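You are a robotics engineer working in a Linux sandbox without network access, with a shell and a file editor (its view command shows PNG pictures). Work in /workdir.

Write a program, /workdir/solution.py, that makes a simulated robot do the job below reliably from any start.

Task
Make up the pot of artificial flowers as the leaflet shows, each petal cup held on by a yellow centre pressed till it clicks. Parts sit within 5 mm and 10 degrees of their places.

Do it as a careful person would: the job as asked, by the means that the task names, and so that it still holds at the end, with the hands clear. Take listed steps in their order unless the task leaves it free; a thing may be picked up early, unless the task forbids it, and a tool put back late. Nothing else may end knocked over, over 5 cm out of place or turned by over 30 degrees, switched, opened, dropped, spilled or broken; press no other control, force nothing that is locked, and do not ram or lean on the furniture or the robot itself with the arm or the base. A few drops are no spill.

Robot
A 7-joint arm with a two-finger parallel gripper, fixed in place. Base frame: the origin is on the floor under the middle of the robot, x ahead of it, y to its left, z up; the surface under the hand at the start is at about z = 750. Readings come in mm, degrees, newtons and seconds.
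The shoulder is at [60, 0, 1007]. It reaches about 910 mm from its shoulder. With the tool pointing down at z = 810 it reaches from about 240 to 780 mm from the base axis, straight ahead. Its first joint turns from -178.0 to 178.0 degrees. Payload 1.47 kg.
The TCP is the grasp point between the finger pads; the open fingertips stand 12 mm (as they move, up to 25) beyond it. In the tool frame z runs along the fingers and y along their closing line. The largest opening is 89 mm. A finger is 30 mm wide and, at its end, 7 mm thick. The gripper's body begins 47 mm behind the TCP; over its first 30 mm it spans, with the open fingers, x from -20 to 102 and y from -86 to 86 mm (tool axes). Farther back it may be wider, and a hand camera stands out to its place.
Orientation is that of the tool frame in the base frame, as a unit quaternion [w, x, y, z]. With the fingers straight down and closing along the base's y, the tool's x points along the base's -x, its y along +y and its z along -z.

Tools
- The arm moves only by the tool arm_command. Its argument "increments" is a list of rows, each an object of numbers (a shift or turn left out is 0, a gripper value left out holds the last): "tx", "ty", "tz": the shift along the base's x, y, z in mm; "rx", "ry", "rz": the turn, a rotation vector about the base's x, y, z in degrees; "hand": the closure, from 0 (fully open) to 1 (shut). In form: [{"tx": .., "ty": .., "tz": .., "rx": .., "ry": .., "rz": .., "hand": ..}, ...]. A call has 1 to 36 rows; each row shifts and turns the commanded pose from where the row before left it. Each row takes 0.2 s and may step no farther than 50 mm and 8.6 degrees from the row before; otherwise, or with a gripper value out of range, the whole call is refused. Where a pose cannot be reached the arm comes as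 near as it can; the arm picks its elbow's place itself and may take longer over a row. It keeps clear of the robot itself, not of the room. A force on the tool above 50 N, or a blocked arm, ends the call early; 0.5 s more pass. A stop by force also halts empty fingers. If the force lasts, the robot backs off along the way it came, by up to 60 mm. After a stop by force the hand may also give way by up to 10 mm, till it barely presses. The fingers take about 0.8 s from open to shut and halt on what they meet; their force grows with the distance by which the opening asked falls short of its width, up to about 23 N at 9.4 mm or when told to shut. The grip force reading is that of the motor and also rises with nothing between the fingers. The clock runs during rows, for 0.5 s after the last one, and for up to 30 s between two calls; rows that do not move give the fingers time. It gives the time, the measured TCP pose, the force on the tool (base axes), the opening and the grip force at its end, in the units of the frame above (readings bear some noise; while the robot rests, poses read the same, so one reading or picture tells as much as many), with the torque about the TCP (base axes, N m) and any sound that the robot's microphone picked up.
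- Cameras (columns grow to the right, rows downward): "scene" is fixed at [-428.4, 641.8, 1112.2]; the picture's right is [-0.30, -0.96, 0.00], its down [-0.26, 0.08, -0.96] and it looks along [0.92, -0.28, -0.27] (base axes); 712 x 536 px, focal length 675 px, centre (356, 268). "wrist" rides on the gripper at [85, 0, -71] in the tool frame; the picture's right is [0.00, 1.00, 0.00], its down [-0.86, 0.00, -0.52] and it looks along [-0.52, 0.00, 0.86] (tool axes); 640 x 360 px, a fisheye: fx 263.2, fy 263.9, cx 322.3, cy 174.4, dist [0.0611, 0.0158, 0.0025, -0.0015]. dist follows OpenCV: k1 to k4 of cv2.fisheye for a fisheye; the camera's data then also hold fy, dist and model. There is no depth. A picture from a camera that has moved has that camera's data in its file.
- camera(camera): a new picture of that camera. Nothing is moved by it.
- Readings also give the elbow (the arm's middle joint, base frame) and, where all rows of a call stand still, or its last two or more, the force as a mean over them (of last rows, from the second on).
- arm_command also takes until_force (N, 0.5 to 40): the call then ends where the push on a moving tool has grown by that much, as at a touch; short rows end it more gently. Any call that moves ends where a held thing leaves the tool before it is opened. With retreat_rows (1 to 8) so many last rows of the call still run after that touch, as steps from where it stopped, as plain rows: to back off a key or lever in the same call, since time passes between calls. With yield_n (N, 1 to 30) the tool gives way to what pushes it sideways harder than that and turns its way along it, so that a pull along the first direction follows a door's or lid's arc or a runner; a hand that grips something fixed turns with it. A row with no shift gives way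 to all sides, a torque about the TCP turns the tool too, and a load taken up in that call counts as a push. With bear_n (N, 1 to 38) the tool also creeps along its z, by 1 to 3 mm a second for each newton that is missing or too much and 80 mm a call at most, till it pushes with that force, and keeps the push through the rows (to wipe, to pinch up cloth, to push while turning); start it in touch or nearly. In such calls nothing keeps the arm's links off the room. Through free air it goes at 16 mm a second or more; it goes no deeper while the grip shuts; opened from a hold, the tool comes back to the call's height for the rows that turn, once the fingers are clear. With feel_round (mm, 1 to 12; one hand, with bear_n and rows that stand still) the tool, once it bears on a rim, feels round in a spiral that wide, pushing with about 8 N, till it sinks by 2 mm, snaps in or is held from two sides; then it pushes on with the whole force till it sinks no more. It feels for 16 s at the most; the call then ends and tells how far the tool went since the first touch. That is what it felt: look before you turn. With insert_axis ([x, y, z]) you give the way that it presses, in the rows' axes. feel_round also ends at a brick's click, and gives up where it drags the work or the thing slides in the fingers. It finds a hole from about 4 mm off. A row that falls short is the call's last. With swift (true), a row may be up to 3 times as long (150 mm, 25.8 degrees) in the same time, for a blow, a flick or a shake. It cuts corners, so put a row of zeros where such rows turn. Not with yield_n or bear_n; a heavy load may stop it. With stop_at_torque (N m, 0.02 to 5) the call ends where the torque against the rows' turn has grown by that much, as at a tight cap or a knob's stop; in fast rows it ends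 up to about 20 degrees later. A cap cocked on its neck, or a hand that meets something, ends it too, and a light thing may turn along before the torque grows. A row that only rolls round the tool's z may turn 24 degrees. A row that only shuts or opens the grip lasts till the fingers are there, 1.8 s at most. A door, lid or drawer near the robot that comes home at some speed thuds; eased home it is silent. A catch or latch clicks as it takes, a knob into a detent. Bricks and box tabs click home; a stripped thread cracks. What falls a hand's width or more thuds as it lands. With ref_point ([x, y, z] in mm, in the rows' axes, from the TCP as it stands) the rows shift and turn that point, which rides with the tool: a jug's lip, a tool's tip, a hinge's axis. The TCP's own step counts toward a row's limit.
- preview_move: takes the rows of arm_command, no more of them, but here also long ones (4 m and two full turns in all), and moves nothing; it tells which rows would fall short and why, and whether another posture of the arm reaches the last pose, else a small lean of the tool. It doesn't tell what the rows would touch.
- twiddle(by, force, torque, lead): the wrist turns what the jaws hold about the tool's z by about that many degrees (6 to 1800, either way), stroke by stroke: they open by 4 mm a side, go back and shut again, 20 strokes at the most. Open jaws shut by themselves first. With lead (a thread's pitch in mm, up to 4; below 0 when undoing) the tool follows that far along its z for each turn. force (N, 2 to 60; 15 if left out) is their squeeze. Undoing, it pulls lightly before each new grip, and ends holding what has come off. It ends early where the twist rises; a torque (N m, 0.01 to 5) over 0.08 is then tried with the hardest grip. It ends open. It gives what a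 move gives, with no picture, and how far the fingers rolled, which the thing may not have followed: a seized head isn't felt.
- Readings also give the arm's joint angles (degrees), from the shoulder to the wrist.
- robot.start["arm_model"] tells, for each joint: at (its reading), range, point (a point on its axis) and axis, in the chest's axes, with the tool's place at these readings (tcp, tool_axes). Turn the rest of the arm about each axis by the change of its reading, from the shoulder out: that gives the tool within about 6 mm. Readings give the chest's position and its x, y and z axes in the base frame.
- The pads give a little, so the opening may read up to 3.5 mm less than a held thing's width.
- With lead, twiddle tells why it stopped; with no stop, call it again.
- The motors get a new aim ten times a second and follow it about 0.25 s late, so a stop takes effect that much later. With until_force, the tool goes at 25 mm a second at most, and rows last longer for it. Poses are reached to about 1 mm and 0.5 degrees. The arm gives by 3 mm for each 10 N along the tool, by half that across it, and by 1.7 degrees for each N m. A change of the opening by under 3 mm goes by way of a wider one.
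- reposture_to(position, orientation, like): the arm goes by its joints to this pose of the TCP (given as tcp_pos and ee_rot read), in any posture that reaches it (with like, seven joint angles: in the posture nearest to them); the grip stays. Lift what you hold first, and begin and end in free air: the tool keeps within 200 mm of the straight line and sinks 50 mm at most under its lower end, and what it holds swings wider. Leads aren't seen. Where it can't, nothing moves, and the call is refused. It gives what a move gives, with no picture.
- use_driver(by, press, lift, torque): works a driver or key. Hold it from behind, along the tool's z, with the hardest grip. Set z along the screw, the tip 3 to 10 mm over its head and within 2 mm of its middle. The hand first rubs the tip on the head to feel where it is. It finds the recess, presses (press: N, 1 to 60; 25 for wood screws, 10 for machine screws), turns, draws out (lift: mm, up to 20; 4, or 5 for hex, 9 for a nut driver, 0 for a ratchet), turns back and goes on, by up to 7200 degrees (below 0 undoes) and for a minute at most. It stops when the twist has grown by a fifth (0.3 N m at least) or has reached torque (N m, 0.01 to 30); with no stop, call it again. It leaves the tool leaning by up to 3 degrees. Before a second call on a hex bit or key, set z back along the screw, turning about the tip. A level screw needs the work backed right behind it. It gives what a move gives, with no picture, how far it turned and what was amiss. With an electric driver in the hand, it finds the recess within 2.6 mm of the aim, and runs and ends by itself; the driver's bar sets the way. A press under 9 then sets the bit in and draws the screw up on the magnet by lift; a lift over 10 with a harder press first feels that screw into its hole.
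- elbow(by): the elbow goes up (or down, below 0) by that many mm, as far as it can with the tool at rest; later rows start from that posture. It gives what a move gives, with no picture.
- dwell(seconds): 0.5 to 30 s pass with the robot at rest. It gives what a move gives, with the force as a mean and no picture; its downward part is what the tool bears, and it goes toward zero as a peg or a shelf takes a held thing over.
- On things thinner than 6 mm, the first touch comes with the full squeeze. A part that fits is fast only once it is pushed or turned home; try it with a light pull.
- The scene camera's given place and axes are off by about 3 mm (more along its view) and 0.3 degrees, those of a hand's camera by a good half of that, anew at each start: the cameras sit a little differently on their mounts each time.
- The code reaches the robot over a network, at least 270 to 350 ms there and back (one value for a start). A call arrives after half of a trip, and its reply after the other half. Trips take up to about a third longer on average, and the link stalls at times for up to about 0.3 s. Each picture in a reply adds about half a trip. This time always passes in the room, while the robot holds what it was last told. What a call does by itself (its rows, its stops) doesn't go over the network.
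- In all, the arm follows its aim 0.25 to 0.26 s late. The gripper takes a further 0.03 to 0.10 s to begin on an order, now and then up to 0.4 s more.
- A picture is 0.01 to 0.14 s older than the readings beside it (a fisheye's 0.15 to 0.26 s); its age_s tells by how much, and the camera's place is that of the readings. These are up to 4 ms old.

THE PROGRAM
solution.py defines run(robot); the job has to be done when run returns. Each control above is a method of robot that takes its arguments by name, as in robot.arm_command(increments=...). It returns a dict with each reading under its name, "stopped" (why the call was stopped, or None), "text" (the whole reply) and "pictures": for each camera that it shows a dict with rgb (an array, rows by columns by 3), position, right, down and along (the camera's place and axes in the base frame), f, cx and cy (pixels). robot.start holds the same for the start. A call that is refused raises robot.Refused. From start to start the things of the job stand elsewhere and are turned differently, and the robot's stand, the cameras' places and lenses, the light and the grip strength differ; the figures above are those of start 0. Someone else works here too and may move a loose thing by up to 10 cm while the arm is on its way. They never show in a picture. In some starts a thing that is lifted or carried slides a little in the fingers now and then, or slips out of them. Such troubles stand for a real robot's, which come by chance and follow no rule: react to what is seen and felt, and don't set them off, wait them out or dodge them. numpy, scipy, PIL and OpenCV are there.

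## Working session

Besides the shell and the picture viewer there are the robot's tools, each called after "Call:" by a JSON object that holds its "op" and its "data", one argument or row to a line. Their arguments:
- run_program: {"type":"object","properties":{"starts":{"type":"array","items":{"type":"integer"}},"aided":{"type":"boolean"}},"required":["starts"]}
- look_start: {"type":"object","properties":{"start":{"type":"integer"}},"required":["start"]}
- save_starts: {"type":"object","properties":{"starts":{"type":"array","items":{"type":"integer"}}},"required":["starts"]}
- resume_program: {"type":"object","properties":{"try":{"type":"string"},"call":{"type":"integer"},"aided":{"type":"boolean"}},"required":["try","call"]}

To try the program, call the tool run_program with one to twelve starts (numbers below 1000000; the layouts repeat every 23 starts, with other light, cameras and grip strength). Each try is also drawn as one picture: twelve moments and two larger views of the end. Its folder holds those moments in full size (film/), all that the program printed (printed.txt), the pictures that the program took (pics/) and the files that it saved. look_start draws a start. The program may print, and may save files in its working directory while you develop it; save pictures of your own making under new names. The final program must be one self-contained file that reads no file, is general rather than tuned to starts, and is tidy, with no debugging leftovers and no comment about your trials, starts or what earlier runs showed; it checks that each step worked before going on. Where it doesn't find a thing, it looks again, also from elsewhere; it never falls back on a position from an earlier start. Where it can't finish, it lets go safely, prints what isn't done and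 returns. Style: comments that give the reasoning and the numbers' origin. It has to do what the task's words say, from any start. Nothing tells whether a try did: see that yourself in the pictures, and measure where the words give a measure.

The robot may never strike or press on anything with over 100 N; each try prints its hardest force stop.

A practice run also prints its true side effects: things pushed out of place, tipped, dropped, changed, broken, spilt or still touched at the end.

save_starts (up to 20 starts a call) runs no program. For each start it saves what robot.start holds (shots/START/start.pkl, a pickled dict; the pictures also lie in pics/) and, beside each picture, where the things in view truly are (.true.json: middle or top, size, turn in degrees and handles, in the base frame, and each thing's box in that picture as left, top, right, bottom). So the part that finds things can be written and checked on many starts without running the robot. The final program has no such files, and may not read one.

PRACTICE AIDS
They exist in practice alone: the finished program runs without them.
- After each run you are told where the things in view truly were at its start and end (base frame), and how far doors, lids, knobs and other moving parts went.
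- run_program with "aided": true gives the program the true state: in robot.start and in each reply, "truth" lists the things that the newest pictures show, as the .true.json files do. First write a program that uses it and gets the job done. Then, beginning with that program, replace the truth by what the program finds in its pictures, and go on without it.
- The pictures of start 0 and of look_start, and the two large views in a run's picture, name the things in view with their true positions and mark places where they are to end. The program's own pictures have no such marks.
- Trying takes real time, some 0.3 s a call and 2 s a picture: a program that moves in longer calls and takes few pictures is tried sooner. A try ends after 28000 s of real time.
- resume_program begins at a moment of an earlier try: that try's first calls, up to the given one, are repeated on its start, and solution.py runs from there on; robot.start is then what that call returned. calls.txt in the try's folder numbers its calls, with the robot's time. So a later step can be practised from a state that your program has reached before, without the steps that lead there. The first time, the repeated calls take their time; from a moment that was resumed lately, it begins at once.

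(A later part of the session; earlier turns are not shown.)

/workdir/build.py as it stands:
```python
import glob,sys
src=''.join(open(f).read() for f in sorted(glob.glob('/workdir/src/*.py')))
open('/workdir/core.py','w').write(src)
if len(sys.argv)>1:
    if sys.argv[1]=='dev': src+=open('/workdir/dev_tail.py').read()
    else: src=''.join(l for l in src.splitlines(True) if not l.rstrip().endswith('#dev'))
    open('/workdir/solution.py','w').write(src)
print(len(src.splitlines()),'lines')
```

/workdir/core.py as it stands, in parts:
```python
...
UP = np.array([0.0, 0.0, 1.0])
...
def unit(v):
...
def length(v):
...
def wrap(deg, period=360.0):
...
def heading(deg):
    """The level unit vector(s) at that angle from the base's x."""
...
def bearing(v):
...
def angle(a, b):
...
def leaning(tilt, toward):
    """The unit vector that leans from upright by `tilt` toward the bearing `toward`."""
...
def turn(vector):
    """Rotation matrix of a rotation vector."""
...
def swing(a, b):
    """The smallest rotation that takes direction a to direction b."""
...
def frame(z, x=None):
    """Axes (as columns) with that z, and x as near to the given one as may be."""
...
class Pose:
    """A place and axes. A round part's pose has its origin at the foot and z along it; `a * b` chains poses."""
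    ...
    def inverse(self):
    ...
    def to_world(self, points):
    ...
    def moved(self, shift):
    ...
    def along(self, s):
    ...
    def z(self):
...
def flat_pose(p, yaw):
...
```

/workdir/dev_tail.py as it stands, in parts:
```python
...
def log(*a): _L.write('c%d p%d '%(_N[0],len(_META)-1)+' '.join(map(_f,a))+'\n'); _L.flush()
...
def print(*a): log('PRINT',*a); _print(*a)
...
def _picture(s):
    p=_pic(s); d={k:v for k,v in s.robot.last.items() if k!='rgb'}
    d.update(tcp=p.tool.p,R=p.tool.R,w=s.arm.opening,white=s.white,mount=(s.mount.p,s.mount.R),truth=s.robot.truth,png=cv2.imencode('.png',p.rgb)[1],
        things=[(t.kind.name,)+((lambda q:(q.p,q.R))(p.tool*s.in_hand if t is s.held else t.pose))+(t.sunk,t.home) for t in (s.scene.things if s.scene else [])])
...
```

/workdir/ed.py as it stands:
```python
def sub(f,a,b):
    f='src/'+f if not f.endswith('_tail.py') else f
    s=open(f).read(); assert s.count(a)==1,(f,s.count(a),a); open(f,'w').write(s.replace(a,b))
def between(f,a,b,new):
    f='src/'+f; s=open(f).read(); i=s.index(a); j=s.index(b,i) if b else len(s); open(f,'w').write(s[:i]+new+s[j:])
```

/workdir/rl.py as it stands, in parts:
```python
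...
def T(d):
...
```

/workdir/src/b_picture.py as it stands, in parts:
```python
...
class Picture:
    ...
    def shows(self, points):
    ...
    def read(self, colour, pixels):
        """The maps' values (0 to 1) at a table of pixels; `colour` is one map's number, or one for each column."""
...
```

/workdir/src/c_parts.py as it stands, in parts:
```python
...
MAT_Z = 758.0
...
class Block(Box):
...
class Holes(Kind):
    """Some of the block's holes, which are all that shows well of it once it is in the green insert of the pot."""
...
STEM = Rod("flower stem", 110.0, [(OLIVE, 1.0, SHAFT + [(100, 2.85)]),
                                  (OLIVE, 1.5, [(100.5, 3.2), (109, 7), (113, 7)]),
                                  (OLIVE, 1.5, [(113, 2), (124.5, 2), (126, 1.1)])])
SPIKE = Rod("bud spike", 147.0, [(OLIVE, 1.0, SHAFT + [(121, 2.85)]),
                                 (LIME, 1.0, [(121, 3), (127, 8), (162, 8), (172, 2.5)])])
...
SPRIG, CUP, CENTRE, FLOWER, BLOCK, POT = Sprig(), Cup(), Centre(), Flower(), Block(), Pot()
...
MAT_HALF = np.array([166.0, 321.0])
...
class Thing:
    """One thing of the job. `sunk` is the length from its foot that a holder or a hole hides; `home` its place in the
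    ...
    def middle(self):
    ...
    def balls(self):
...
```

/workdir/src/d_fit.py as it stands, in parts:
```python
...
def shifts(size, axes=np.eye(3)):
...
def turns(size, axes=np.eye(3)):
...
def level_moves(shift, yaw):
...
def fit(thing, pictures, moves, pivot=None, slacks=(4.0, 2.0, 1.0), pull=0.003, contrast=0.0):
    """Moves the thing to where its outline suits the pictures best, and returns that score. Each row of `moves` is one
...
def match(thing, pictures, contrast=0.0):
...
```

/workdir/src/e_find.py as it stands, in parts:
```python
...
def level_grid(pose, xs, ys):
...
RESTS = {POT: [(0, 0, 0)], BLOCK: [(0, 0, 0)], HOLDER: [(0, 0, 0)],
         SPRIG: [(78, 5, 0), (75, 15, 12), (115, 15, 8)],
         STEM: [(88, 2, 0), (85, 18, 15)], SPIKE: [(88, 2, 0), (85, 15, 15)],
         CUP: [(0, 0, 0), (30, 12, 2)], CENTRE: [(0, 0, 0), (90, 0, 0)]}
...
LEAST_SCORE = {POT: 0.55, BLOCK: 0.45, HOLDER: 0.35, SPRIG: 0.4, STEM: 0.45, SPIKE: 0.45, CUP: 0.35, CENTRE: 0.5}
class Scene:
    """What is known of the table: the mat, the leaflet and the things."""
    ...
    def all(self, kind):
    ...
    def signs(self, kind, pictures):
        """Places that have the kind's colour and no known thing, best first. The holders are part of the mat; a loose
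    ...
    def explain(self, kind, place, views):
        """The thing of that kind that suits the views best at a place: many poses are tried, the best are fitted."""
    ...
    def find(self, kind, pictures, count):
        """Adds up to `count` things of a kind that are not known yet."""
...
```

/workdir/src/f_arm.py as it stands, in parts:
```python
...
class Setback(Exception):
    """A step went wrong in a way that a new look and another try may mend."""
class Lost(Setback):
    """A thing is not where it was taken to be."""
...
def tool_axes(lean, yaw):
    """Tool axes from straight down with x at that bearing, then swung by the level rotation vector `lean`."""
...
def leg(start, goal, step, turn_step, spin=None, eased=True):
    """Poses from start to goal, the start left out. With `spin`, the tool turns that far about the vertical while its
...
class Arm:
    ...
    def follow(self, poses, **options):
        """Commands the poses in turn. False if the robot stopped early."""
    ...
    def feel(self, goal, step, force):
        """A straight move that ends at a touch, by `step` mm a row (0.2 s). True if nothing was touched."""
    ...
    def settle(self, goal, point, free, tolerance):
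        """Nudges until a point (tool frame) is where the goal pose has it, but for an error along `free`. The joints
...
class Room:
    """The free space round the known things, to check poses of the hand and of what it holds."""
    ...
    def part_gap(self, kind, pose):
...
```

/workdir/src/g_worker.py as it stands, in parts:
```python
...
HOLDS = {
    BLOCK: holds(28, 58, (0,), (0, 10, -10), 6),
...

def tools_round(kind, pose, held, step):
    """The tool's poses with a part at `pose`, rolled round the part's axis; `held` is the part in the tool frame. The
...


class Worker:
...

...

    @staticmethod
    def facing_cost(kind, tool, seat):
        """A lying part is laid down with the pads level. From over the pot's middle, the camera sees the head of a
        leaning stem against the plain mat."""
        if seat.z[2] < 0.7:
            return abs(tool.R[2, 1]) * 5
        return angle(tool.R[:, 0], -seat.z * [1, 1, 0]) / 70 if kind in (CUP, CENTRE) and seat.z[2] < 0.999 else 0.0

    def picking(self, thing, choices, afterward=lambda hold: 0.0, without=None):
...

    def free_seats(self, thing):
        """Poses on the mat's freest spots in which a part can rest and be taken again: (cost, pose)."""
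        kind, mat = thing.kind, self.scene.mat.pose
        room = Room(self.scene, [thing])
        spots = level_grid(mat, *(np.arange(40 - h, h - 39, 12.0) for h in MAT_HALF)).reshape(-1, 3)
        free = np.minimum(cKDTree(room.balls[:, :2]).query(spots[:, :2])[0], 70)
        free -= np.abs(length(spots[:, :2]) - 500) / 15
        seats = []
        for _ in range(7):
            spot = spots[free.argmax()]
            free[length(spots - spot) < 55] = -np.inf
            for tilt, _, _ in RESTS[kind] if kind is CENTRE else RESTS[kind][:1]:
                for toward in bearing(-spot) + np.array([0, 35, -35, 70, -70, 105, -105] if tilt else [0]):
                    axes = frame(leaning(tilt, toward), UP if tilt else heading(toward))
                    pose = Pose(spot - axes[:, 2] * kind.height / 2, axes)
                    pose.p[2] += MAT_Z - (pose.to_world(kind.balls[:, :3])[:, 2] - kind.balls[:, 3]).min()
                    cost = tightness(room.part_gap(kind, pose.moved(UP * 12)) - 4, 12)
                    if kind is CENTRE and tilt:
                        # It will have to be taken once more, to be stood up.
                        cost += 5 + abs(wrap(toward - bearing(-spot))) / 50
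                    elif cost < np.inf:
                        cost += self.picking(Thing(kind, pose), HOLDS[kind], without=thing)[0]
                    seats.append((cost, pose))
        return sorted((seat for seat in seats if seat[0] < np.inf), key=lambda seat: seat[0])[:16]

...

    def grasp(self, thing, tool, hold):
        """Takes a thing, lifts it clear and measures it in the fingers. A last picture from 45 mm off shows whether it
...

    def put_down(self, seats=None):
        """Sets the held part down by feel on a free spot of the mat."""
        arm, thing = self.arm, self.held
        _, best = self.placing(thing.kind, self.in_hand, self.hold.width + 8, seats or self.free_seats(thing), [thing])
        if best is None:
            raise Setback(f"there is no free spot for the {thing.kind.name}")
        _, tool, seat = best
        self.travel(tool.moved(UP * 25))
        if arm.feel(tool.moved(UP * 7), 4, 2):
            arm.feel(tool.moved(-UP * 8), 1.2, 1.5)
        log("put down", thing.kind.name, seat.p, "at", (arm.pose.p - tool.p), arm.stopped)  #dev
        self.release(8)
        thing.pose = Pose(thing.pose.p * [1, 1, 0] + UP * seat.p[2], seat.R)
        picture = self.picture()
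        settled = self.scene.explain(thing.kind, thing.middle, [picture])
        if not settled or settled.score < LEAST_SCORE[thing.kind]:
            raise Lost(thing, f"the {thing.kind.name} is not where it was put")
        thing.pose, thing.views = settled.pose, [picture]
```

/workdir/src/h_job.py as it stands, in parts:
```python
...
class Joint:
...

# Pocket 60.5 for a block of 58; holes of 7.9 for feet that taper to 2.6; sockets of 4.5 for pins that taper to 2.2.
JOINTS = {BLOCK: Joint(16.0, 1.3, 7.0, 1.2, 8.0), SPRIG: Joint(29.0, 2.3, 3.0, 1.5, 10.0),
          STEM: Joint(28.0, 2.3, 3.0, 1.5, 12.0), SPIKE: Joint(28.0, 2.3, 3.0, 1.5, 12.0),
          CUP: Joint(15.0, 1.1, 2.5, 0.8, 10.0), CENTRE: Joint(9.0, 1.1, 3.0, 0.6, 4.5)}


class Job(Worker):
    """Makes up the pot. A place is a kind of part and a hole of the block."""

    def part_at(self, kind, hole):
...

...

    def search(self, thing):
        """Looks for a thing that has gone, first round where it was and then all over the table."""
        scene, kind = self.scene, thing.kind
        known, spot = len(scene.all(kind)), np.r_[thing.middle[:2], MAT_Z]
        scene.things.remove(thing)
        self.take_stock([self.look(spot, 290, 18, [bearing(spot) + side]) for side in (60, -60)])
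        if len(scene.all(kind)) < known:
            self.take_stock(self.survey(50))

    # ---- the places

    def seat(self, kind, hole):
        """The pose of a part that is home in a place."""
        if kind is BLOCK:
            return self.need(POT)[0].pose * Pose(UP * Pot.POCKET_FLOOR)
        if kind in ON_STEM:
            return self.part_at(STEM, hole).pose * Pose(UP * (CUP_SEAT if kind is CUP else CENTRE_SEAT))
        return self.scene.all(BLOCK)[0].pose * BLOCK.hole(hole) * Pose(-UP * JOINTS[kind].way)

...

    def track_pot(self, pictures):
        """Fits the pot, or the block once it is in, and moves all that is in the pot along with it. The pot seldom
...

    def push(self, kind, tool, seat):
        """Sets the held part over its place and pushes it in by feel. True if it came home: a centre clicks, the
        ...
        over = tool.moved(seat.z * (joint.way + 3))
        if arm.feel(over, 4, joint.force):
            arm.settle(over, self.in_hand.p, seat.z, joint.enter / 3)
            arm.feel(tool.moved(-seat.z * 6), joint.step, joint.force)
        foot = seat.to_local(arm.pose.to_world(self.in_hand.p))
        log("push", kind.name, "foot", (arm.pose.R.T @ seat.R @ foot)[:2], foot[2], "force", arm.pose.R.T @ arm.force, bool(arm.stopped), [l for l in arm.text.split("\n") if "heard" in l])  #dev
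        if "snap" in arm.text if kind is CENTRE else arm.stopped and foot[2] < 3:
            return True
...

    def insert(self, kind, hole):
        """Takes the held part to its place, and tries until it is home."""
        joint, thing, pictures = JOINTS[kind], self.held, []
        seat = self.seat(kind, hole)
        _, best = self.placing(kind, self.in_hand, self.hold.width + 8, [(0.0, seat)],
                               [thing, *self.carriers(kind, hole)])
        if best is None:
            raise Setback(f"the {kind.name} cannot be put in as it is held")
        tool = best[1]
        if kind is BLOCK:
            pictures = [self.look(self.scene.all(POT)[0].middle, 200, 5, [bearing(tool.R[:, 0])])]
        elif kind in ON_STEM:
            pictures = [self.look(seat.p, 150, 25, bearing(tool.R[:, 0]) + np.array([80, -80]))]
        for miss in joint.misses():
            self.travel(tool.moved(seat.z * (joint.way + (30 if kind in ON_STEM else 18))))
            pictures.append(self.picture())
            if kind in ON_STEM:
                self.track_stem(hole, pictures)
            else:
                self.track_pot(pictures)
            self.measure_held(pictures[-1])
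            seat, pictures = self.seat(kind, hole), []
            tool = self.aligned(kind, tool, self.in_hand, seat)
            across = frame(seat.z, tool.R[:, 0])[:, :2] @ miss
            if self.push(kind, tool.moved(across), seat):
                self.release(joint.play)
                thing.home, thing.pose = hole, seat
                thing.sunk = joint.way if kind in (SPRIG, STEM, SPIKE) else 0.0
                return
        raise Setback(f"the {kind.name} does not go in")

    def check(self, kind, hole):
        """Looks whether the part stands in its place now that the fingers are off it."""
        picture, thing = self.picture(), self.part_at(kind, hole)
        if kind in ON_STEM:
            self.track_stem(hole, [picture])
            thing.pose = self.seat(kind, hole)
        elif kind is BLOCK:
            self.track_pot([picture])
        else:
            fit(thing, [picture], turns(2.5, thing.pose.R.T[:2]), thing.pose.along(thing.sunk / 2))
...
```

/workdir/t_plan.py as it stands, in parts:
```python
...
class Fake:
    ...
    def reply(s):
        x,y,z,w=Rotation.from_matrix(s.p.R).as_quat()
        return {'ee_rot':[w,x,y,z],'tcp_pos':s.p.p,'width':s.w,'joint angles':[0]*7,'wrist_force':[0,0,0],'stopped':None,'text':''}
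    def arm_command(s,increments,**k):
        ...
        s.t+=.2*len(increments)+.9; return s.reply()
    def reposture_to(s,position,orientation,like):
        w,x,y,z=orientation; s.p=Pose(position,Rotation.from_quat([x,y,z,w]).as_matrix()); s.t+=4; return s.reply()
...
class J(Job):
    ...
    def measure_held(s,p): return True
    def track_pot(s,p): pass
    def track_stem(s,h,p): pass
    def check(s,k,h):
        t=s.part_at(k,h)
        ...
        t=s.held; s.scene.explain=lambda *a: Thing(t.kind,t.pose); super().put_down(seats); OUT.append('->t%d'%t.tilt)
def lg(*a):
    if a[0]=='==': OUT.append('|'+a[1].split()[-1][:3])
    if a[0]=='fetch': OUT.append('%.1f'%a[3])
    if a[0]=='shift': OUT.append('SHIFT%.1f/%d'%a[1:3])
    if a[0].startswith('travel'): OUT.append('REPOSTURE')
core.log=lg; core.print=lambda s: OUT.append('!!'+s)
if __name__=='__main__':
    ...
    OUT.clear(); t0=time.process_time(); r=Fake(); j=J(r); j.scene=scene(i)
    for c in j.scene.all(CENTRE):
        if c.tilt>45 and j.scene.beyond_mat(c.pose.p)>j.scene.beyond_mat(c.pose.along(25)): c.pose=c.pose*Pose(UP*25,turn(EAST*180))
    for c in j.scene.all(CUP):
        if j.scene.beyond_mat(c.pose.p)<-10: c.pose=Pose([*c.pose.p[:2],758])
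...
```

```bash
cd /workdir && python - <<'E'
from ed import *
between('g_worker.py',"    def free_seats(self, thing):","    @staticmethod\n    def aligned(",'''    def free_seats(self, thing):
        """Poses on the mat's freest spots in which a part can rest and be taken again: (cost, pose)."""
        kind, mat = thing.kind, self.scene.mat.pose
        room = Room(self.scene, [thing])
        spots = level_grid(mat, *(np.arange(40 - h, h - 39, 12.0) for h in MAT_HALF)).reshape(-1, 3)
        free = np.minimum(cKDTree(room.balls[:, :2]).query(spots[:, :2])[0], 70)
        free -= np.abs(length(spots[:, :2]) - 500) / 15
        seats = []
        for _ in range(7):
            spot = spots[free.argmax()]
            free[length(spots - spot) < 55] = -np.inf
            for tilt, _, _ in RESTS[kind] if kind is CENTRE else RESTS[kind][:1]:
                for toward in bearing(-spot) + np.array([0, 35, -35, 70, -70, 105, -105] if tilt else [0]):
                    pose = set_on_mat(kind, spot, frame(leaning(tilt, toward), UP if tilt else heading(toward)))
                    cost = tightness(room.part_gap(kind, pose.moved(UP * 12)) - 4, 12)
                    if kind is CENTRE and tilt:
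                        # It will have to be taken once more, to be stood up.
                        cost += 5 + abs(wrap(toward - bearing(-spot))) / 50
                    elif cost < np.inf:
                        cost += self.picking(Thing(kind, pose), HOLDS[kind], without=thing)[0]
                    seats.append((cost, pose))
        return sorted((seat for seat in seats if seat[0] < np.inf), key=lambda seat: seat[0])[:16]

''')
sub('g_worker.py','''def tools_round(''','''def set_on_mat(kind, spot, axes):
    """The pose of a part with these axes that touches the mat, its middle over the spot."""
    pose = Pose(spot - axes[:, 2] * kind.height / 2, axes)
    return pose.moved(UP * (MAT_Z - (pose.to_world(kind.balls[:, :3])[:, 2] - kind.balls[:, 3]).min()))


def tools_round(''')
between('g_worker.py',"    def put_down(self, seats=None):",None,'''    def put_down(self, seats=None):
        """Sets the held part down by feel on a free spot of the mat. Where the hand cannot lay it flat, it is let go
        with one end on the mat, as nearly flat as may be."""
        arm, thing, kind = self.arm, self.held, self.held.kind
        seats = seats or self.free_seats(thing)
        leaned = [(cost + 2 + off / 10, set_on_mat(kind, seat.along(kind.height / 2), swing(seat.z, way) @ seat.R))
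                  for cost, seat in seats for off in (22, 45)
                  for way in [leaning(abs(angle(seat.z, UP) - off), bearing(seat.z if seat.z[2] < 0.7 else seat.p))]]
        hanging = [(cost + 20, set_on_mat(kind, seat.p, tool_axes(0 * UP, bearing(seat.p)) @ self.in_hand.R))
                   for cost, seat in seats]
        _, best = self.placing(kind, self.in_hand, self.hold.width + 8, seats + leaned + hanging, [thing])
        if best is None:
            raise Setback(f"there is no free spot for the {kind.name}")
        _, tool, seat = best
        self.travel(tool.moved(UP * 25))
        if arm.feel(tool.moved(UP * 7), 4, 2):
            arm.feel(tool.moved(-UP * 8), 1.2, 1.5)
        log("put down", kind.name, seat.p, angle(seat.z, UP), "at", (arm.pose.p - tool.p), bool(arm.stopped))  #dev
        self.release(8)
        thing.pose, picture = seat, self.picture()
        settled = self.scene.explain(kind, thing.middle, [picture])
        if not settled or settled.score < LEAST_SCORE[kind]:
            raise Lost(thing, f"the {kind.name} is not where it was put")
        thing.pose, thing.views = settled.pose, [picture]
''')
sub('g_worker.py','''        """A lying part is laid down with the pads level. From over the pot's middle, the camera sees the head of a
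        leaning stem against the plain mat."""
        if seat.z[2] < 0.7:
            return abs(tool.R[2, 1]) * 5
        return angle(tool.R[:, 0], -seat.z * [1, 1, 0]) / 70 if kind in (CUP, CENTRE) and seat.z[2] < 0.999 else 0.0
''','''        """A lying part is laid down with the pads level. From over the pot's middle, the camera sees a side hole past
        the leaves, and the head of the stem in it against the plain mat."""
        if seat.z[2] < 0.75:
            return abs(tool.R[2, 1]) * 5
        return angle(tool.R[:, 0], -seat.z * [1, 1, 0]) / 70 if kind is not SPRIG and seat.z[2] < 0.999 else 0.0
''')
between('h_job.py',"# Pocket 60.5","class Job(",'''# Pocket 60.5 for a block of 58; holes of 7.9 for feet that taper to 2.6; sockets of 4.5 for pins that taper to 2.2.
JOINTS = {BLOCK: Joint(17.0, 1.3, 7.0, 1.2, 8.0), SPRIG: Joint(Block.DEPTH, 2.3, 3.0, 1.5, 10.0),
          STEM: Joint(Block.DEPTH, 2.3, 3.0, 1.5, 12.0), SPIKE: Joint(Block.DEPTH, 2.3, 3.0, 1.5, 12.0),
          CUP: Joint(15.0, 1.1, 2.5, 0.8, 10.0), CENTRE: Joint(9.5, 1.1, 3.0, 0.6, 4.5)}
# A 5.7 mm shaft in a 7.9 mm hole of that depth has 4 degrees of play, and its weight takes them up outward.
SAG = 4.0


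''')
between('h_job.py',"    def search(self, thing):","    # ---- the places",'''    def search(self, thing):
        """Looks for a thing that has gone, first round where it was and then all over the table. A part that was put
        into the pot and shows nowhere else is taken to be there after all."""
        scene, kind = self.scene, thing.kind
        known, spot = len(scene.all(kind)), np.r_[thing.middle[:2], MAT_Z]
        if thing.home is None:
            scene.things.remove(thing)
        pictures = [self.look(spot, 300, 18, [bearing(spot) + side]) for side in (60, -60)]
        others = list(scene.things)
        scene.find(kind, pictures, 1)
        if scene.things == others:
            pictures += self.survey(50)
            scene.find(kind, pictures, 1)
        if len(scene.all(kind)) > known:
            scene.things.remove(thing)
        self.take_stock(pictures)

''')
between('h_job.py',"    def track_pot(self, pictures):","    def push(",'''    def move_pot(self, change):
        for thing in self.scene.things:
            if thing.kind is POT or thing.home is not None:
                thing.pose = change * thing.pose

    def track_pot(self, picture, gain=0.08):
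        """Fits the pot, or the block's empty holes once that is in; False if they do not show. The pot seldom moves, so
        what is known stands unless the picture suits another pose better by `gain`."""
        seen = Thing(POT, self.scene.all(POT)[0].pose)
        block = self.part_at(BLOCK, (0, 0))
        if block:
            keys = [key for key in Block.CORNERS + Block.SIDES + Block.MIDDLE
                    if not any(self.part_at(kind, key) for kind in (SPRIG, STEM, SPIKE))
                    and picture.shows(block.pose.to_world(BLOCK.hole(key).p))]
            if not keys:
                return False
            seen = Thing(Holes(keys), block.pose)
        known, before = seen.pose, match(seen, [picture])
        score = fit(seen, [picture], level_moves(1.5, 1.0))
        log("track", seen, seen.pose.p - known.p, wrap(seen.pose.yaw - known.yaw), before, len(keys) if block else 0)  #dev
        if score > max(before + gain, 0.5):
            self.move_pot(seen.pose * known.inverse())
        return score > 0.4

    def find_pot(self):
        """Looks down at the pot between the flowers; where it has been moved, finds it by its rim."""
        def look_down(distance):
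            pot = self.scene.all(POT)[0]
            return self.look(pot.middle, distance, 8, pot.pose.yaw + np.arange(45, 360, 90.0))

        if self.track_pot(look_down(290)):
            return
        pot, table = self.scene.all(POT)[0], Scene(self.scene.mat)
        table.leaflet = self.scene.leaflet
        pictures = [self.look(pot.middle, 320, 15, [bearing(pot.middle) + side]) for side in (90, -90)]
        tries = [table.explain(POT, place, pictures) for place in table.signs(POT, pictures)[:6] + [pot.middle]]
        found = max(filter(None, tries), key=lambda thing: thing.score, default=None)
        log("find pot", found)  #dev
        if not found or found.score < 0.35:
            raise Setback("the pot is not to be seen")
        self.move_pot(flat_pose(found.pose.p, pot.pose.yaw + wrap(found.pose.yaw - pot.pose.yaw, 90)) * pot.pose.inverse())
        self.track_pot(look_down(270), 0.0)

    def track_stem(self, hole, pictures):
        """Fits a stem, which leans loosely in its hole, and moves its cup along with it; False if it does not show."""
        stem, cup = self.part_at(STEM, hole), self.part_at(CUP, hole)
        seen = Thing(FLOWER if cup else STEM, stem.pose, sunk=85.0)
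        moves = np.r_[turns(1.5, stem.pose.R.T[:2]), shifts(0.5 if len(pictures) > 1 else 0.05, stem.pose.z)]
        fit(seen, pictures, moves, stem.pose.along(stem.sunk / 2), contrast=0.8 if cup else 0.4)
        log("stem", seen, "tip moved", seen.pose.along(126) - stem.pose.along(126), [match(seen, [p]) for p in pictures])  #dev
        if max(match(seen, [picture]) for picture in pictures) < (0.2 if cup else 0.4):
            return False
        stem.pose = seen.pose
        if cup:
            cup.pose = self.seat(CUP, hole)
        return True

    # ---- one part

    def fetch(self, kind, hole):
        """Picks up the loose part that is easiest to take to the place. One that cannot be taken there as it lies is
        first carried to a free spot."""
        def shifting(hold):
            return self.placing(kind, hold.pose, hold.width + 8, spots, [thing])[0]

        seats, carriers = [(0.0, self.seat(kind, hole))], self.carriers(kind, hole)
        inserting = {hold: self.placing(kind, hold.pose, hold.width + 8, seats, carriers)[0] for hold in HOLDS[kind]}
        least = min(hold.cost + cost for hold, cost in inserting.items())
        if least == np.inf:
            raise Setback("the hand cannot get to its place")
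        for _ in range(4):
            plans = [(min(self.picking(thing, HOLDS[kind], inserting.get)[0] - least,
                          7 + self.picking(thing, SHIFTING_HOLDS[kind])[0]), thing) for thing in self.need(kind)]
            thing = min(plans, key=lambda plan: plan[0])[1]
            self.inspect(thing)
            cost, direct = self.picking(thing, HOLDS[kind], inserting.get)
            log("fetch", thing, "cost", cost, least, [plan[0] for plan in plans])  #dev
            if cost > least + 8:
                spots = self.free_seats(thing)
                shift_cost, shift = self.picking(thing, SHIFTING_HOLDS[kind] + HOLDS[kind], shifting)
                log("shift", shift_cost, len(spots))  #dev
                if shift_cost + least + 1 < cost:
                    self.grasp(thing, *shift[1:])
                    self.put_down(spots)
                    continue
            if direct is None:
                break
            self.grasp(thing, *direct[1:])
            return self.measure_clearly()
        raise Setback(f"the {kind.name} cannot be grasped where it is")

    def approach(self, kind, hole, thorough):
        """Brings the held part over its place and sights that anew, `thorough`ly from one more side. Returns the tool's
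        pose for the part at home."""
        for last in (False, True):
            seat, pictures = self.seat(kind, hole), []
            _, best = self.placing(kind, self.in_hand, self.hold.width + 8, [(0.0, seat)],
                                   [self.held, *self.carriers(kind, hole)])
            if best is None:
                raise Setback(f"the {kind.name} cannot be put in as it is held")
            tool = best[1]
            if thorough and kind in ON_STEM:
                pictures = [self.look(seat.p, 150, 25, bearing(tool.R[:, 0]) + np.array([80, -80]))]
            elif thorough and kind is BLOCK:
                self.track_pot(self.look(self.scene.all(POT)[0].middle, 200, 5, [bearing(tool.R[:, 0])]), 0.0)
            self.travel(tool.moved(seat.z * (JOINTS[kind].way + (30 if kind in ON_STEM else 16))))
            pictures.append(self.picture())
            if kind.height < 100:
                self.measure_held(pictures[-1])
            if self.track_stem(hole, pictures) if kind in ON_STEM else self.track_pot(pictures[-1]) or last:
                return self.aligned(kind, tool, self.in_hand, self.seat(kind, hole))
            if not last:
                self.find_pot()
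        raise Lost(self.part_at(ON_STEM[kind], hole), f"the {ON_STEM[kind].name} is not in its place")

''')
sub('h_job.py','''        if arm.feel(over, 4, joint.force):
            arm.settle(over, self.in_hand.p, seat.z, joint.enter / 3)
''','''        # Slowing down keeps the lagging arm from feeling its own stop as a touch.
        if arm.follow(leg(arm.aim, over, 5, 2.0), until_force=joint.force):
            arm.settle(over, self.in_hand.p, seat.z, joint.enter / 3)
''') if False else None
sub('h_job.py','(arm.pose.R.T @ seat.R @ foot)[:2], foot[2]','frame(seat.z, arm.pose.R[:, 0]).T @ seat.R @ foot')
sub('h_job.py',"arm.stopped and foot[2] < 3:","arm.stopped and foot[2] < 4:")
between('h_job.py',"    def insert(self, kind, hole):",None,'''    def insert(self, kind, hole):
        """Takes the held part to its place, and tries until it is home. After a miss it may have slid in the fingers."""
        joint, thing = JOINTS[kind], self.held
        for number, miss in enumerate(joint.misses()):
            if number % 3 == 1 and kind.height > 100:
                self.measure_clearly()
            tool, seat = self.approach(kind, hole, number % 4 == 0), self.seat(kind, hole)
            if self.push(kind, tool.moved(frame(seat.z, tool.R[:, 0])[:, :2] @ miss), seat):
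                self.release(joint.play)
                thing.home, thing.pose = hole, seat
                if kind.height > 100:
                    thing.sunk, pivot = joint.way, seat.along(joint.way / 2)
                    axes = turn(unit(np.cross(UP, seat.z)) * SAG * (kind is STEM)) @ seat.R
                    thing.pose = Pose(pivot - axes[:, 2] * joint.way / 2, axes)
                return
        raise Setback(f"the {kind.name} does not go in")

    def shows_home(self, thing, picture):
        if thing.kind is BLOCK:
            return self.track_pot(picture, 0.0)
        if thing.kind is CUP:
            return self.track_stem(thing.home, [picture])
        rod = self.part_at(STEM, thing.home) if thing.kind is CENTRE else thing
        seen = Thing(thing.kind, thing.pose, sunk=thing.sunk + 40 * (thing.kind in (STEM, SPIKE)))
        fit(seen, [picture], turns(2.0, thing.pose.R.T[:2]), rod.pose.along(rod.sunk / 2))
        log("check", seen, seen.middle - thing.middle)  #dev
        return seen.score > 0.35

    def check(self, thing):
        """Looks whether a part stands in its place now that the fingers are off it; in doubt, from two more sides."""
        outward = bearing(thing.pose.z)
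        if not self.shows_home(thing, self.picture()) and \\
                not any(self.shows_home(thing, self.look(thing.middle, 170, 22, [outward + side])) for side in (130, -130)):
            raise Lost(thing, f"the {thing.kind.name} did not stay in its place")

    def recover(self, setback):
        """Empties the hand after a setback, and finds again what has gone."""
        arm, lost = self.arm, [setback.thing] if isinstance(setback, Lost) else []
        if self.held and not arm.holding:
            self.held.pose = arm.pose * self.in_hand
            lost, self.held = lost + [self.held], None
        try:
            if self.held:
                self.put_down()
        except Lost as gone:
            lost.append(gone.thing)
        for thing in lost:
            self.search(thing)

    def ready_for(self, kind, hole):
        """Whether a place is empty, and what it rests on is there."""
        under = self.part_at(ON_STEM[kind], hole) if kind in ON_STEM else kind is BLOCK or self.part_at(BLOCK, (0, 0))
        return bool(under) and not self.part_at(kind, hole)

    def fill(self, kind, hole):
        """Gets a part into a place, with a few fresh starts after setbacks."""
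        setback = None
        for attempt in range(7):
            log("==", kind.name, hole)  #dev
            try:
                self.recover(setback)
                if attempt == 6 or not self.ready_for(kind, hole):
                    return
                self.fetch(kind, hole)
                self.insert(kind, hole)
                return self.check(self.part_at(kind, hole))
            except Setback as why:
                print(f"{kind.name}: {why}")
                setback = why

    def make_up(self):
        self.find_table()
        for _ in range(2):
            for kind, holes in STEPS:
                for hole in holes:
                    if self.ready_for(kind, hole):
                        self.fill(kind, hole)
        pot = self.scene.all(POT)[0]  #dev
        for side in (45, 135, 225, 315):  #dev
            picture = self.look(pot.middle + UP * 80, 200, 25, [pot.pose.yaw + side])  #dev
            log("audit", [(t.kind.name[-5:], match(t, [picture])) for t in self.scene.things if t.home])  #dev
        self.stand_over(bearing(self.scene.mat.pose.p))


def run(robot):
    Job(robot).make_up()
''')
sub('dev_tail.py',"d.update(tcp=p.tool.p,","d.update(joints=s.arm.joints,elbow=s.arm.elbow,held=s.held.kind.name if s.held else None,ih=(s.in_hand.p,s.in_hand.R,s.hold.height) if s.held else None,call=_N[0],tcp=p.tool.p,")
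s=open('t_plan.py').read()
s=s.replace("'wrist_force':[0,0,0],","'wrist_force':[0,0,0],'elbow':[*(s.p.p[:2]*.2+[48,0]),1300],")
s=s.replace("    def reposture_to","    def elbow(s,by): return s.reply()\n    def reposture_to")
s=s.replace("def track_pot(s,p): pass","def track_pot(s,*p): return True").replace("def track_stem(s,h,p): pass","def track_stem(s,h,p): return True")
s=s[:s.index("    def check(s,k,h):")]+"    def check(s,t): pass\n    def search(s,t): pass\n"+s[s.index("    def grasp("):]
s=s.replace("OUT.append('!!'+s)","OUT.append('!!'+s[-22:]) if not any(o=='!!'+s[-22:] for o in OUT[-6:]) else None")
s=s.replace("def lg(*a):\n","def lg(*a):\n    if a[0]=='==' and OUT and OUT[-1].startswith(('!!','|')): return\n")
s=s.replace("core.log=lg;","core.match=lambda *a:0; core.log=lg;")
s=s.replace("    for c in j.scene.all(CUP):","    for c in j.scene.all(CENTRE):\n        if c.tilt<10: c.pose=Pose([*c.pose.p[:2],758 if c.pose.p[2]>755 else 750])\n    for c in j.scene.all(CUP):")
open('t_plan.py','w').write(s)
E
python build.py dev; (timeout 550 python t_plan.py 7 0 6 8 10 | cut -c1-900 > v/p1.txt 2>&1 &  timeout 550 python t_plan.py 17 18 22 5 9 | cut -c1-900 > v/p2.txt 2>&1; wait); cat v/p1.txt v/p2.txt
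```

```text
1955 lines
7 cpu 30 robot 875 |blo 0.2 |spr 1.2 |spr inf SHIFT1.5/16 (95, -77, -10) ->t78 1.2 |spr inf SHIFT3.1/16 (30, 77, 0) ->t78 1.2 |spr inf SHIFT5.8/16 (12, -77, 0) ->t78 1.3 |ste 1.2 |ste 1.2 |ste 1.2 |ste 1.7 |cup 0.7 |cup 0.7 |cup 2.7 |cup REPOSTURE inf SHIFT1.6/7 (17, 15, 0) REPOSTURE ->t0 0.9 |cen 0.7 |cen 0.7 |cen 0.7 |cen 0.9 |spi 0.0
0 cpu 16 robot 734 |blo 0.4 |spr 1.2 |spr 1.3 |spr 2.1 (96, 65, 9) |spr 6.3 (96, 65, 9) |ste 1.6 REPOSTURE |ste 1.3 |ste 1.5 (110, 15, 0) |ste 1.8 (110, 15, 0) |cup 3.4 (17, -10, 0) |cup 0.7 |cup 0.8 |cup 5.9 (17, -20, 0) |cen 3.8 (20, -20, -8) |cen 0.7 |cen 0.7 |cen 0.7 |spi 0.0
6 cpu 29 robot 998 |blo 0.3 |spr 1.0 |spr 1.7 |spr 2.8 (96, 55, 9) |spr inf SHIFT2.0/16 (30, -77, 0) ->t78 1.2 |ste 1.6 |ste 1.2 |ste 1.1 |ste 1.2 |cup 2.6 |cup 0.7 |cup 2.8 (17, -10, 0) |cup 3.7 (17, -10, 0) |cen 3.3 (20, -10, -8) |cen 0.7 |cen 0.7 |cen inf SHIFT8.6/16 (12, 90, 10) ->t90 REPOSTURE REPOSTURE !! is no clear way there REPOSTURE REPOSTURE |cen REPOSTURE REPOSTURE |cen REPOSTURE REPOSTURE !! is no clear way there REPOSTURE REPOSTURE |cen REPOSTURE REPOSTURE |cen 0.0 |cen REPOSTURE REPOSTURE !! is no clear way there REPOSTURE REPOSTURE |cen REPOSTURE REPOSTURE |cen REPOSTURE REPOSTURE !! is no clear way there REPOSTURE REPOSTURE |cen REPOSTURE REPOSTURE |cen
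8 cpu 85 robot 1031 |blo 0.1 |spr 3.2 (96, 55, 9) |spr 3.9 |spr inf SHIFT2.8/16 (30, 77, -9) ->t78 1.1 |spr inf SHIFTinf/16 !!be grasped where it is inf SHIFTinf/16 |spr inf SHIFTinf/16 |spr inf SHIFTinf/16 !!be grasped where it is inf SHIFTinf/16 |spr inf SHIFTinf/16 |spr 1.4 (110, 15, 0) |ste 1.2 |ste 1.2 |ste 1.5 (110, 15, 0) |cup 0.9 |cup 0.7 |cup 0.8 |cup 2.5 (17, -10, 0) |cen 1.4 |cen 0.7 |cen 0.7 |cen inf SHIFT9.0/16 (12, 90, 10) ->t90 REPOSTURE REPOSTURE !! is no clear way there REPOSTURE REPOSTURE |cen REPOSTURE REPOSTURE |cen REPOSTURE REPOSTURE !! is no clear way there REPOSTURE REPOSTURE |cen REPOSTURE REPOSTURE |cen 0.1 |spr inf SHIFTinf/16 !!be grasped where it is inf SHIFTinf/16 |spr inf SHIFTinf/16 |spr inf SHIFTinf/16 !!be grasped where it is inf SHIFTinf/16 |spr inf SHIFTinf/16 |spr REPOSTURE REPOSTURE !! is no clear way there REPOSTURE REPOSTURE |cen REPOSTURE REPOSTUR
10 cpu 51 robot 1385 |blo 0.2 |spr 1.2 |spr 1.0 |spr 0.9 |spr inf SHIFT2.6/16 (30, 77, -9) ->t78 1.2 |ste 1.4 (110, 15, 0) |ste 1.5 (110, 15, 0) |ste 1.5 (110, 15, 0) |ste 1.9 (110, 15, 0) |cup 3.5 (17, -20, 0) |cup 3.0 (17, -10, 0) |cup 0.7 |cup inf SHIFT1.5/7 (17, 15, 0) ->t0 0.7 |cen 4.0 (20, -20, -8) |cen 3.5 (20, -20, -8) |cen 0.7 |cen 0.7 |spi 0.0 REPOSTURE REPOSTURE !! is no clear way there ->t65 1.5 REPOSTURE REPOSTURE |spi ->t65 1.5 REPOSTURE REPOSTURE !! is no clear way there ->t65 1.5 REPOSTURE REPOSTURE |spi ->t65 1.5 REPOSTURE REPOSTURE !! is no clear way there ->t65 1.5 REPOSTURE REPOSTURE |spi ->t65 |spi 1.5 REPOSTURE REPOSTURE !! is no clear way there ->t65 1.5 REPOSTURE REPOSTURE |spi ->t65 1.5 REPOSTURE REPOSTURE !! is no clear way there ->t65 1.5 REPOSTURE REPOSTURE |spi ->t65 1.5 REPOSTURE REPOSTURE !! is no clear way there ->t65 1.5 REPOSTURE REPOSTURE |spi ->t65
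17 cpu 35 robot 949 |blo 0.2 |spr 2.2 |spr 2.3 (96, 65, 9) |spr 2.5 (96, 55, 9) |spr inf SHIFT4.1/16 (30, 77, 0) REPOSTURE ->t78 1.2 |ste 1.2 |ste 1.2 REPOSTURE REPOSTURE !! is no clear way there ->t65 1.2 REPOSTURE REPOSTURE |ste ->t65 1.3 REPOSTURE REPOSTURE !! is no clear way there ->t65 2.3 (110, 15, 0) |ste 2.4 (110, 15, 0) |ste 2.3 (110, 15, 0) |cup 2.8 (17, -10, 0) |cup 3.0 (17, -10, 0) |cup 0.7 |cup 0.8 |cen 3.0 (20, -10, -8) |cen 3.3 (20, -10, -8) |cen 0.7 |cen inf SHIFT8.7/16 (18, 45, -11.5) ->t0 0.7 |spi 0.0
18 cpu 28 robot 927 |blo 0.1 |spr 1.2 |spr 1.9 |spr 6.1 (96, 65, 9) |spr 6.4 (96, 65, 9) |ste 3.1 (110, 15, 0) |ste 1.5 (110, 15, 0) |ste 1.5 (110, 15, 0) |ste 1.9 (110, 15, 0) |cup 4.2 (17, -20, 0) |cup 0.7 |cup 0.7 |cup 0.8 |cen 4.0 (20, -20, -8) |cen 0.7 |cen 0.7 |cen inf SHIFT10.6/16 (12, 90, 10) ->t90 REPOSTURE REPOSTURE !! is no clear way there REPOSTURE REPOSTURE |cen REPOSTURE REPOSTURE |cen REPOSTURE REPOSTURE !! is no clear way there REPOSTURE REPOSTURE |cen REPOSTURE REPOSTURE |cen 0.0 |cen REPOSTURE REPOSTURE !! is no clear way there REPOSTURE REPOSTURE |cen REPOSTURE REPOSTURE |cen REPOSTURE REPOSTURE !! is no clear way there REPOSTURE REPOSTURE |cen REPOSTURE REPOSTURE |cen
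22 cpu 39 robot 1027 |blo 0.0 |spr 3.7 (96, 65, 9) |spr inf SHIFT2.3/16 (30, 77, 0) ->t78 1.1 |spr 3.9 (96, 65, 9) |spr inf SHIFT2.8/16 (30, 77, 0) ->t78 1.1 |ste 1.2 |ste 1.2 |ste 1.2 |ste 1.6 |cup 0.7 |cup 0.9 |cup 0.7 |cup inf SHIFT3.2/7 (17, 15, 0) ->t0 0.9 |cen 0.7 |cen 0.7 |cen 0.9 |cen inf SHIFT10.5/16 (12, 90, 10) ->t90 REPOSTURE REPOSTURE !! is no clear way there REPOSTURE REPOSTURE |cen REPOSTURE REPOSTURE |cen REPOSTURE REPOSTURE !! is no clear way there REPOSTURE REPOSTURE |cen REPOSTURE REPOSTURE |cen 0.1 |cen REPOSTURE REPOSTURE !! is no clear way there REPOSTURE REPOSTURE |cen REPOSTURE REPOSTURE |cen REPOSTURE REPOSTURE !! is no clear way there REPOSTURE REPOSTURE |cen REPOSTURE REPOSTURE |cen
5 cpu 29 robot 851 |blo 0.1 |spr 1.1 |spr 2.2 |spr inf SHIFT5.6/16 (30, 100, 0) ->t78 1.2 |spr inf SHIFT4.5/16 (30, 77, -9) ->t78 1.2 |ste 3.5 (110, 15, 0) |ste 1.2 |ste 1.2 |ste 1.8 (110, 15, 0) |cup 4.2 (17, -20, 0) |cup 0.7 |cup 1.6 |cup inf SHIFT1.3/7 (17, 15, 0) ->t0 0.7 |cen 4.0 (20, -20, -8) |cen 0.7 |cen 0.7 |cen 4.0 (20, -20, -8) |spi 0.0
9 cpu 73 robot 776 |blo 0.3 |spr 1.0 |spr 1.6 |spr inf SHIFT2.2/16 (30, 77, 0) ->t78 1.1 |spr inf SHIFTinf/16 !!be grasped where it is inf SHIFTinf/16 |spr inf SHIFTinf/16 |spr inf SHIFTinf/16 !!be grasped where it is inf SHIFTinf/16 |spr inf SHIFTinf/16 |spr 1.2 (110, 15, 0) |ste 1.2 |ste 1.1 |ste 1.2 |cup 1.9 |cup 0.7 |cup 0.7 |cup 2.0 |cen 3.3 (20, -10, -8) |cen 0.7 |cen 0.7 |cen 0.7 |spi 0.0 |spr inf SHIFTinf/16 !!be grasped where it is inf SHIFTinf/16 |spr inf SHIFTinf/16 |spr inf SHIFTinf/16 !!be grasped where it is inf SHIFTinf/16 |spr inf SHIFTinf/16 |spr
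```

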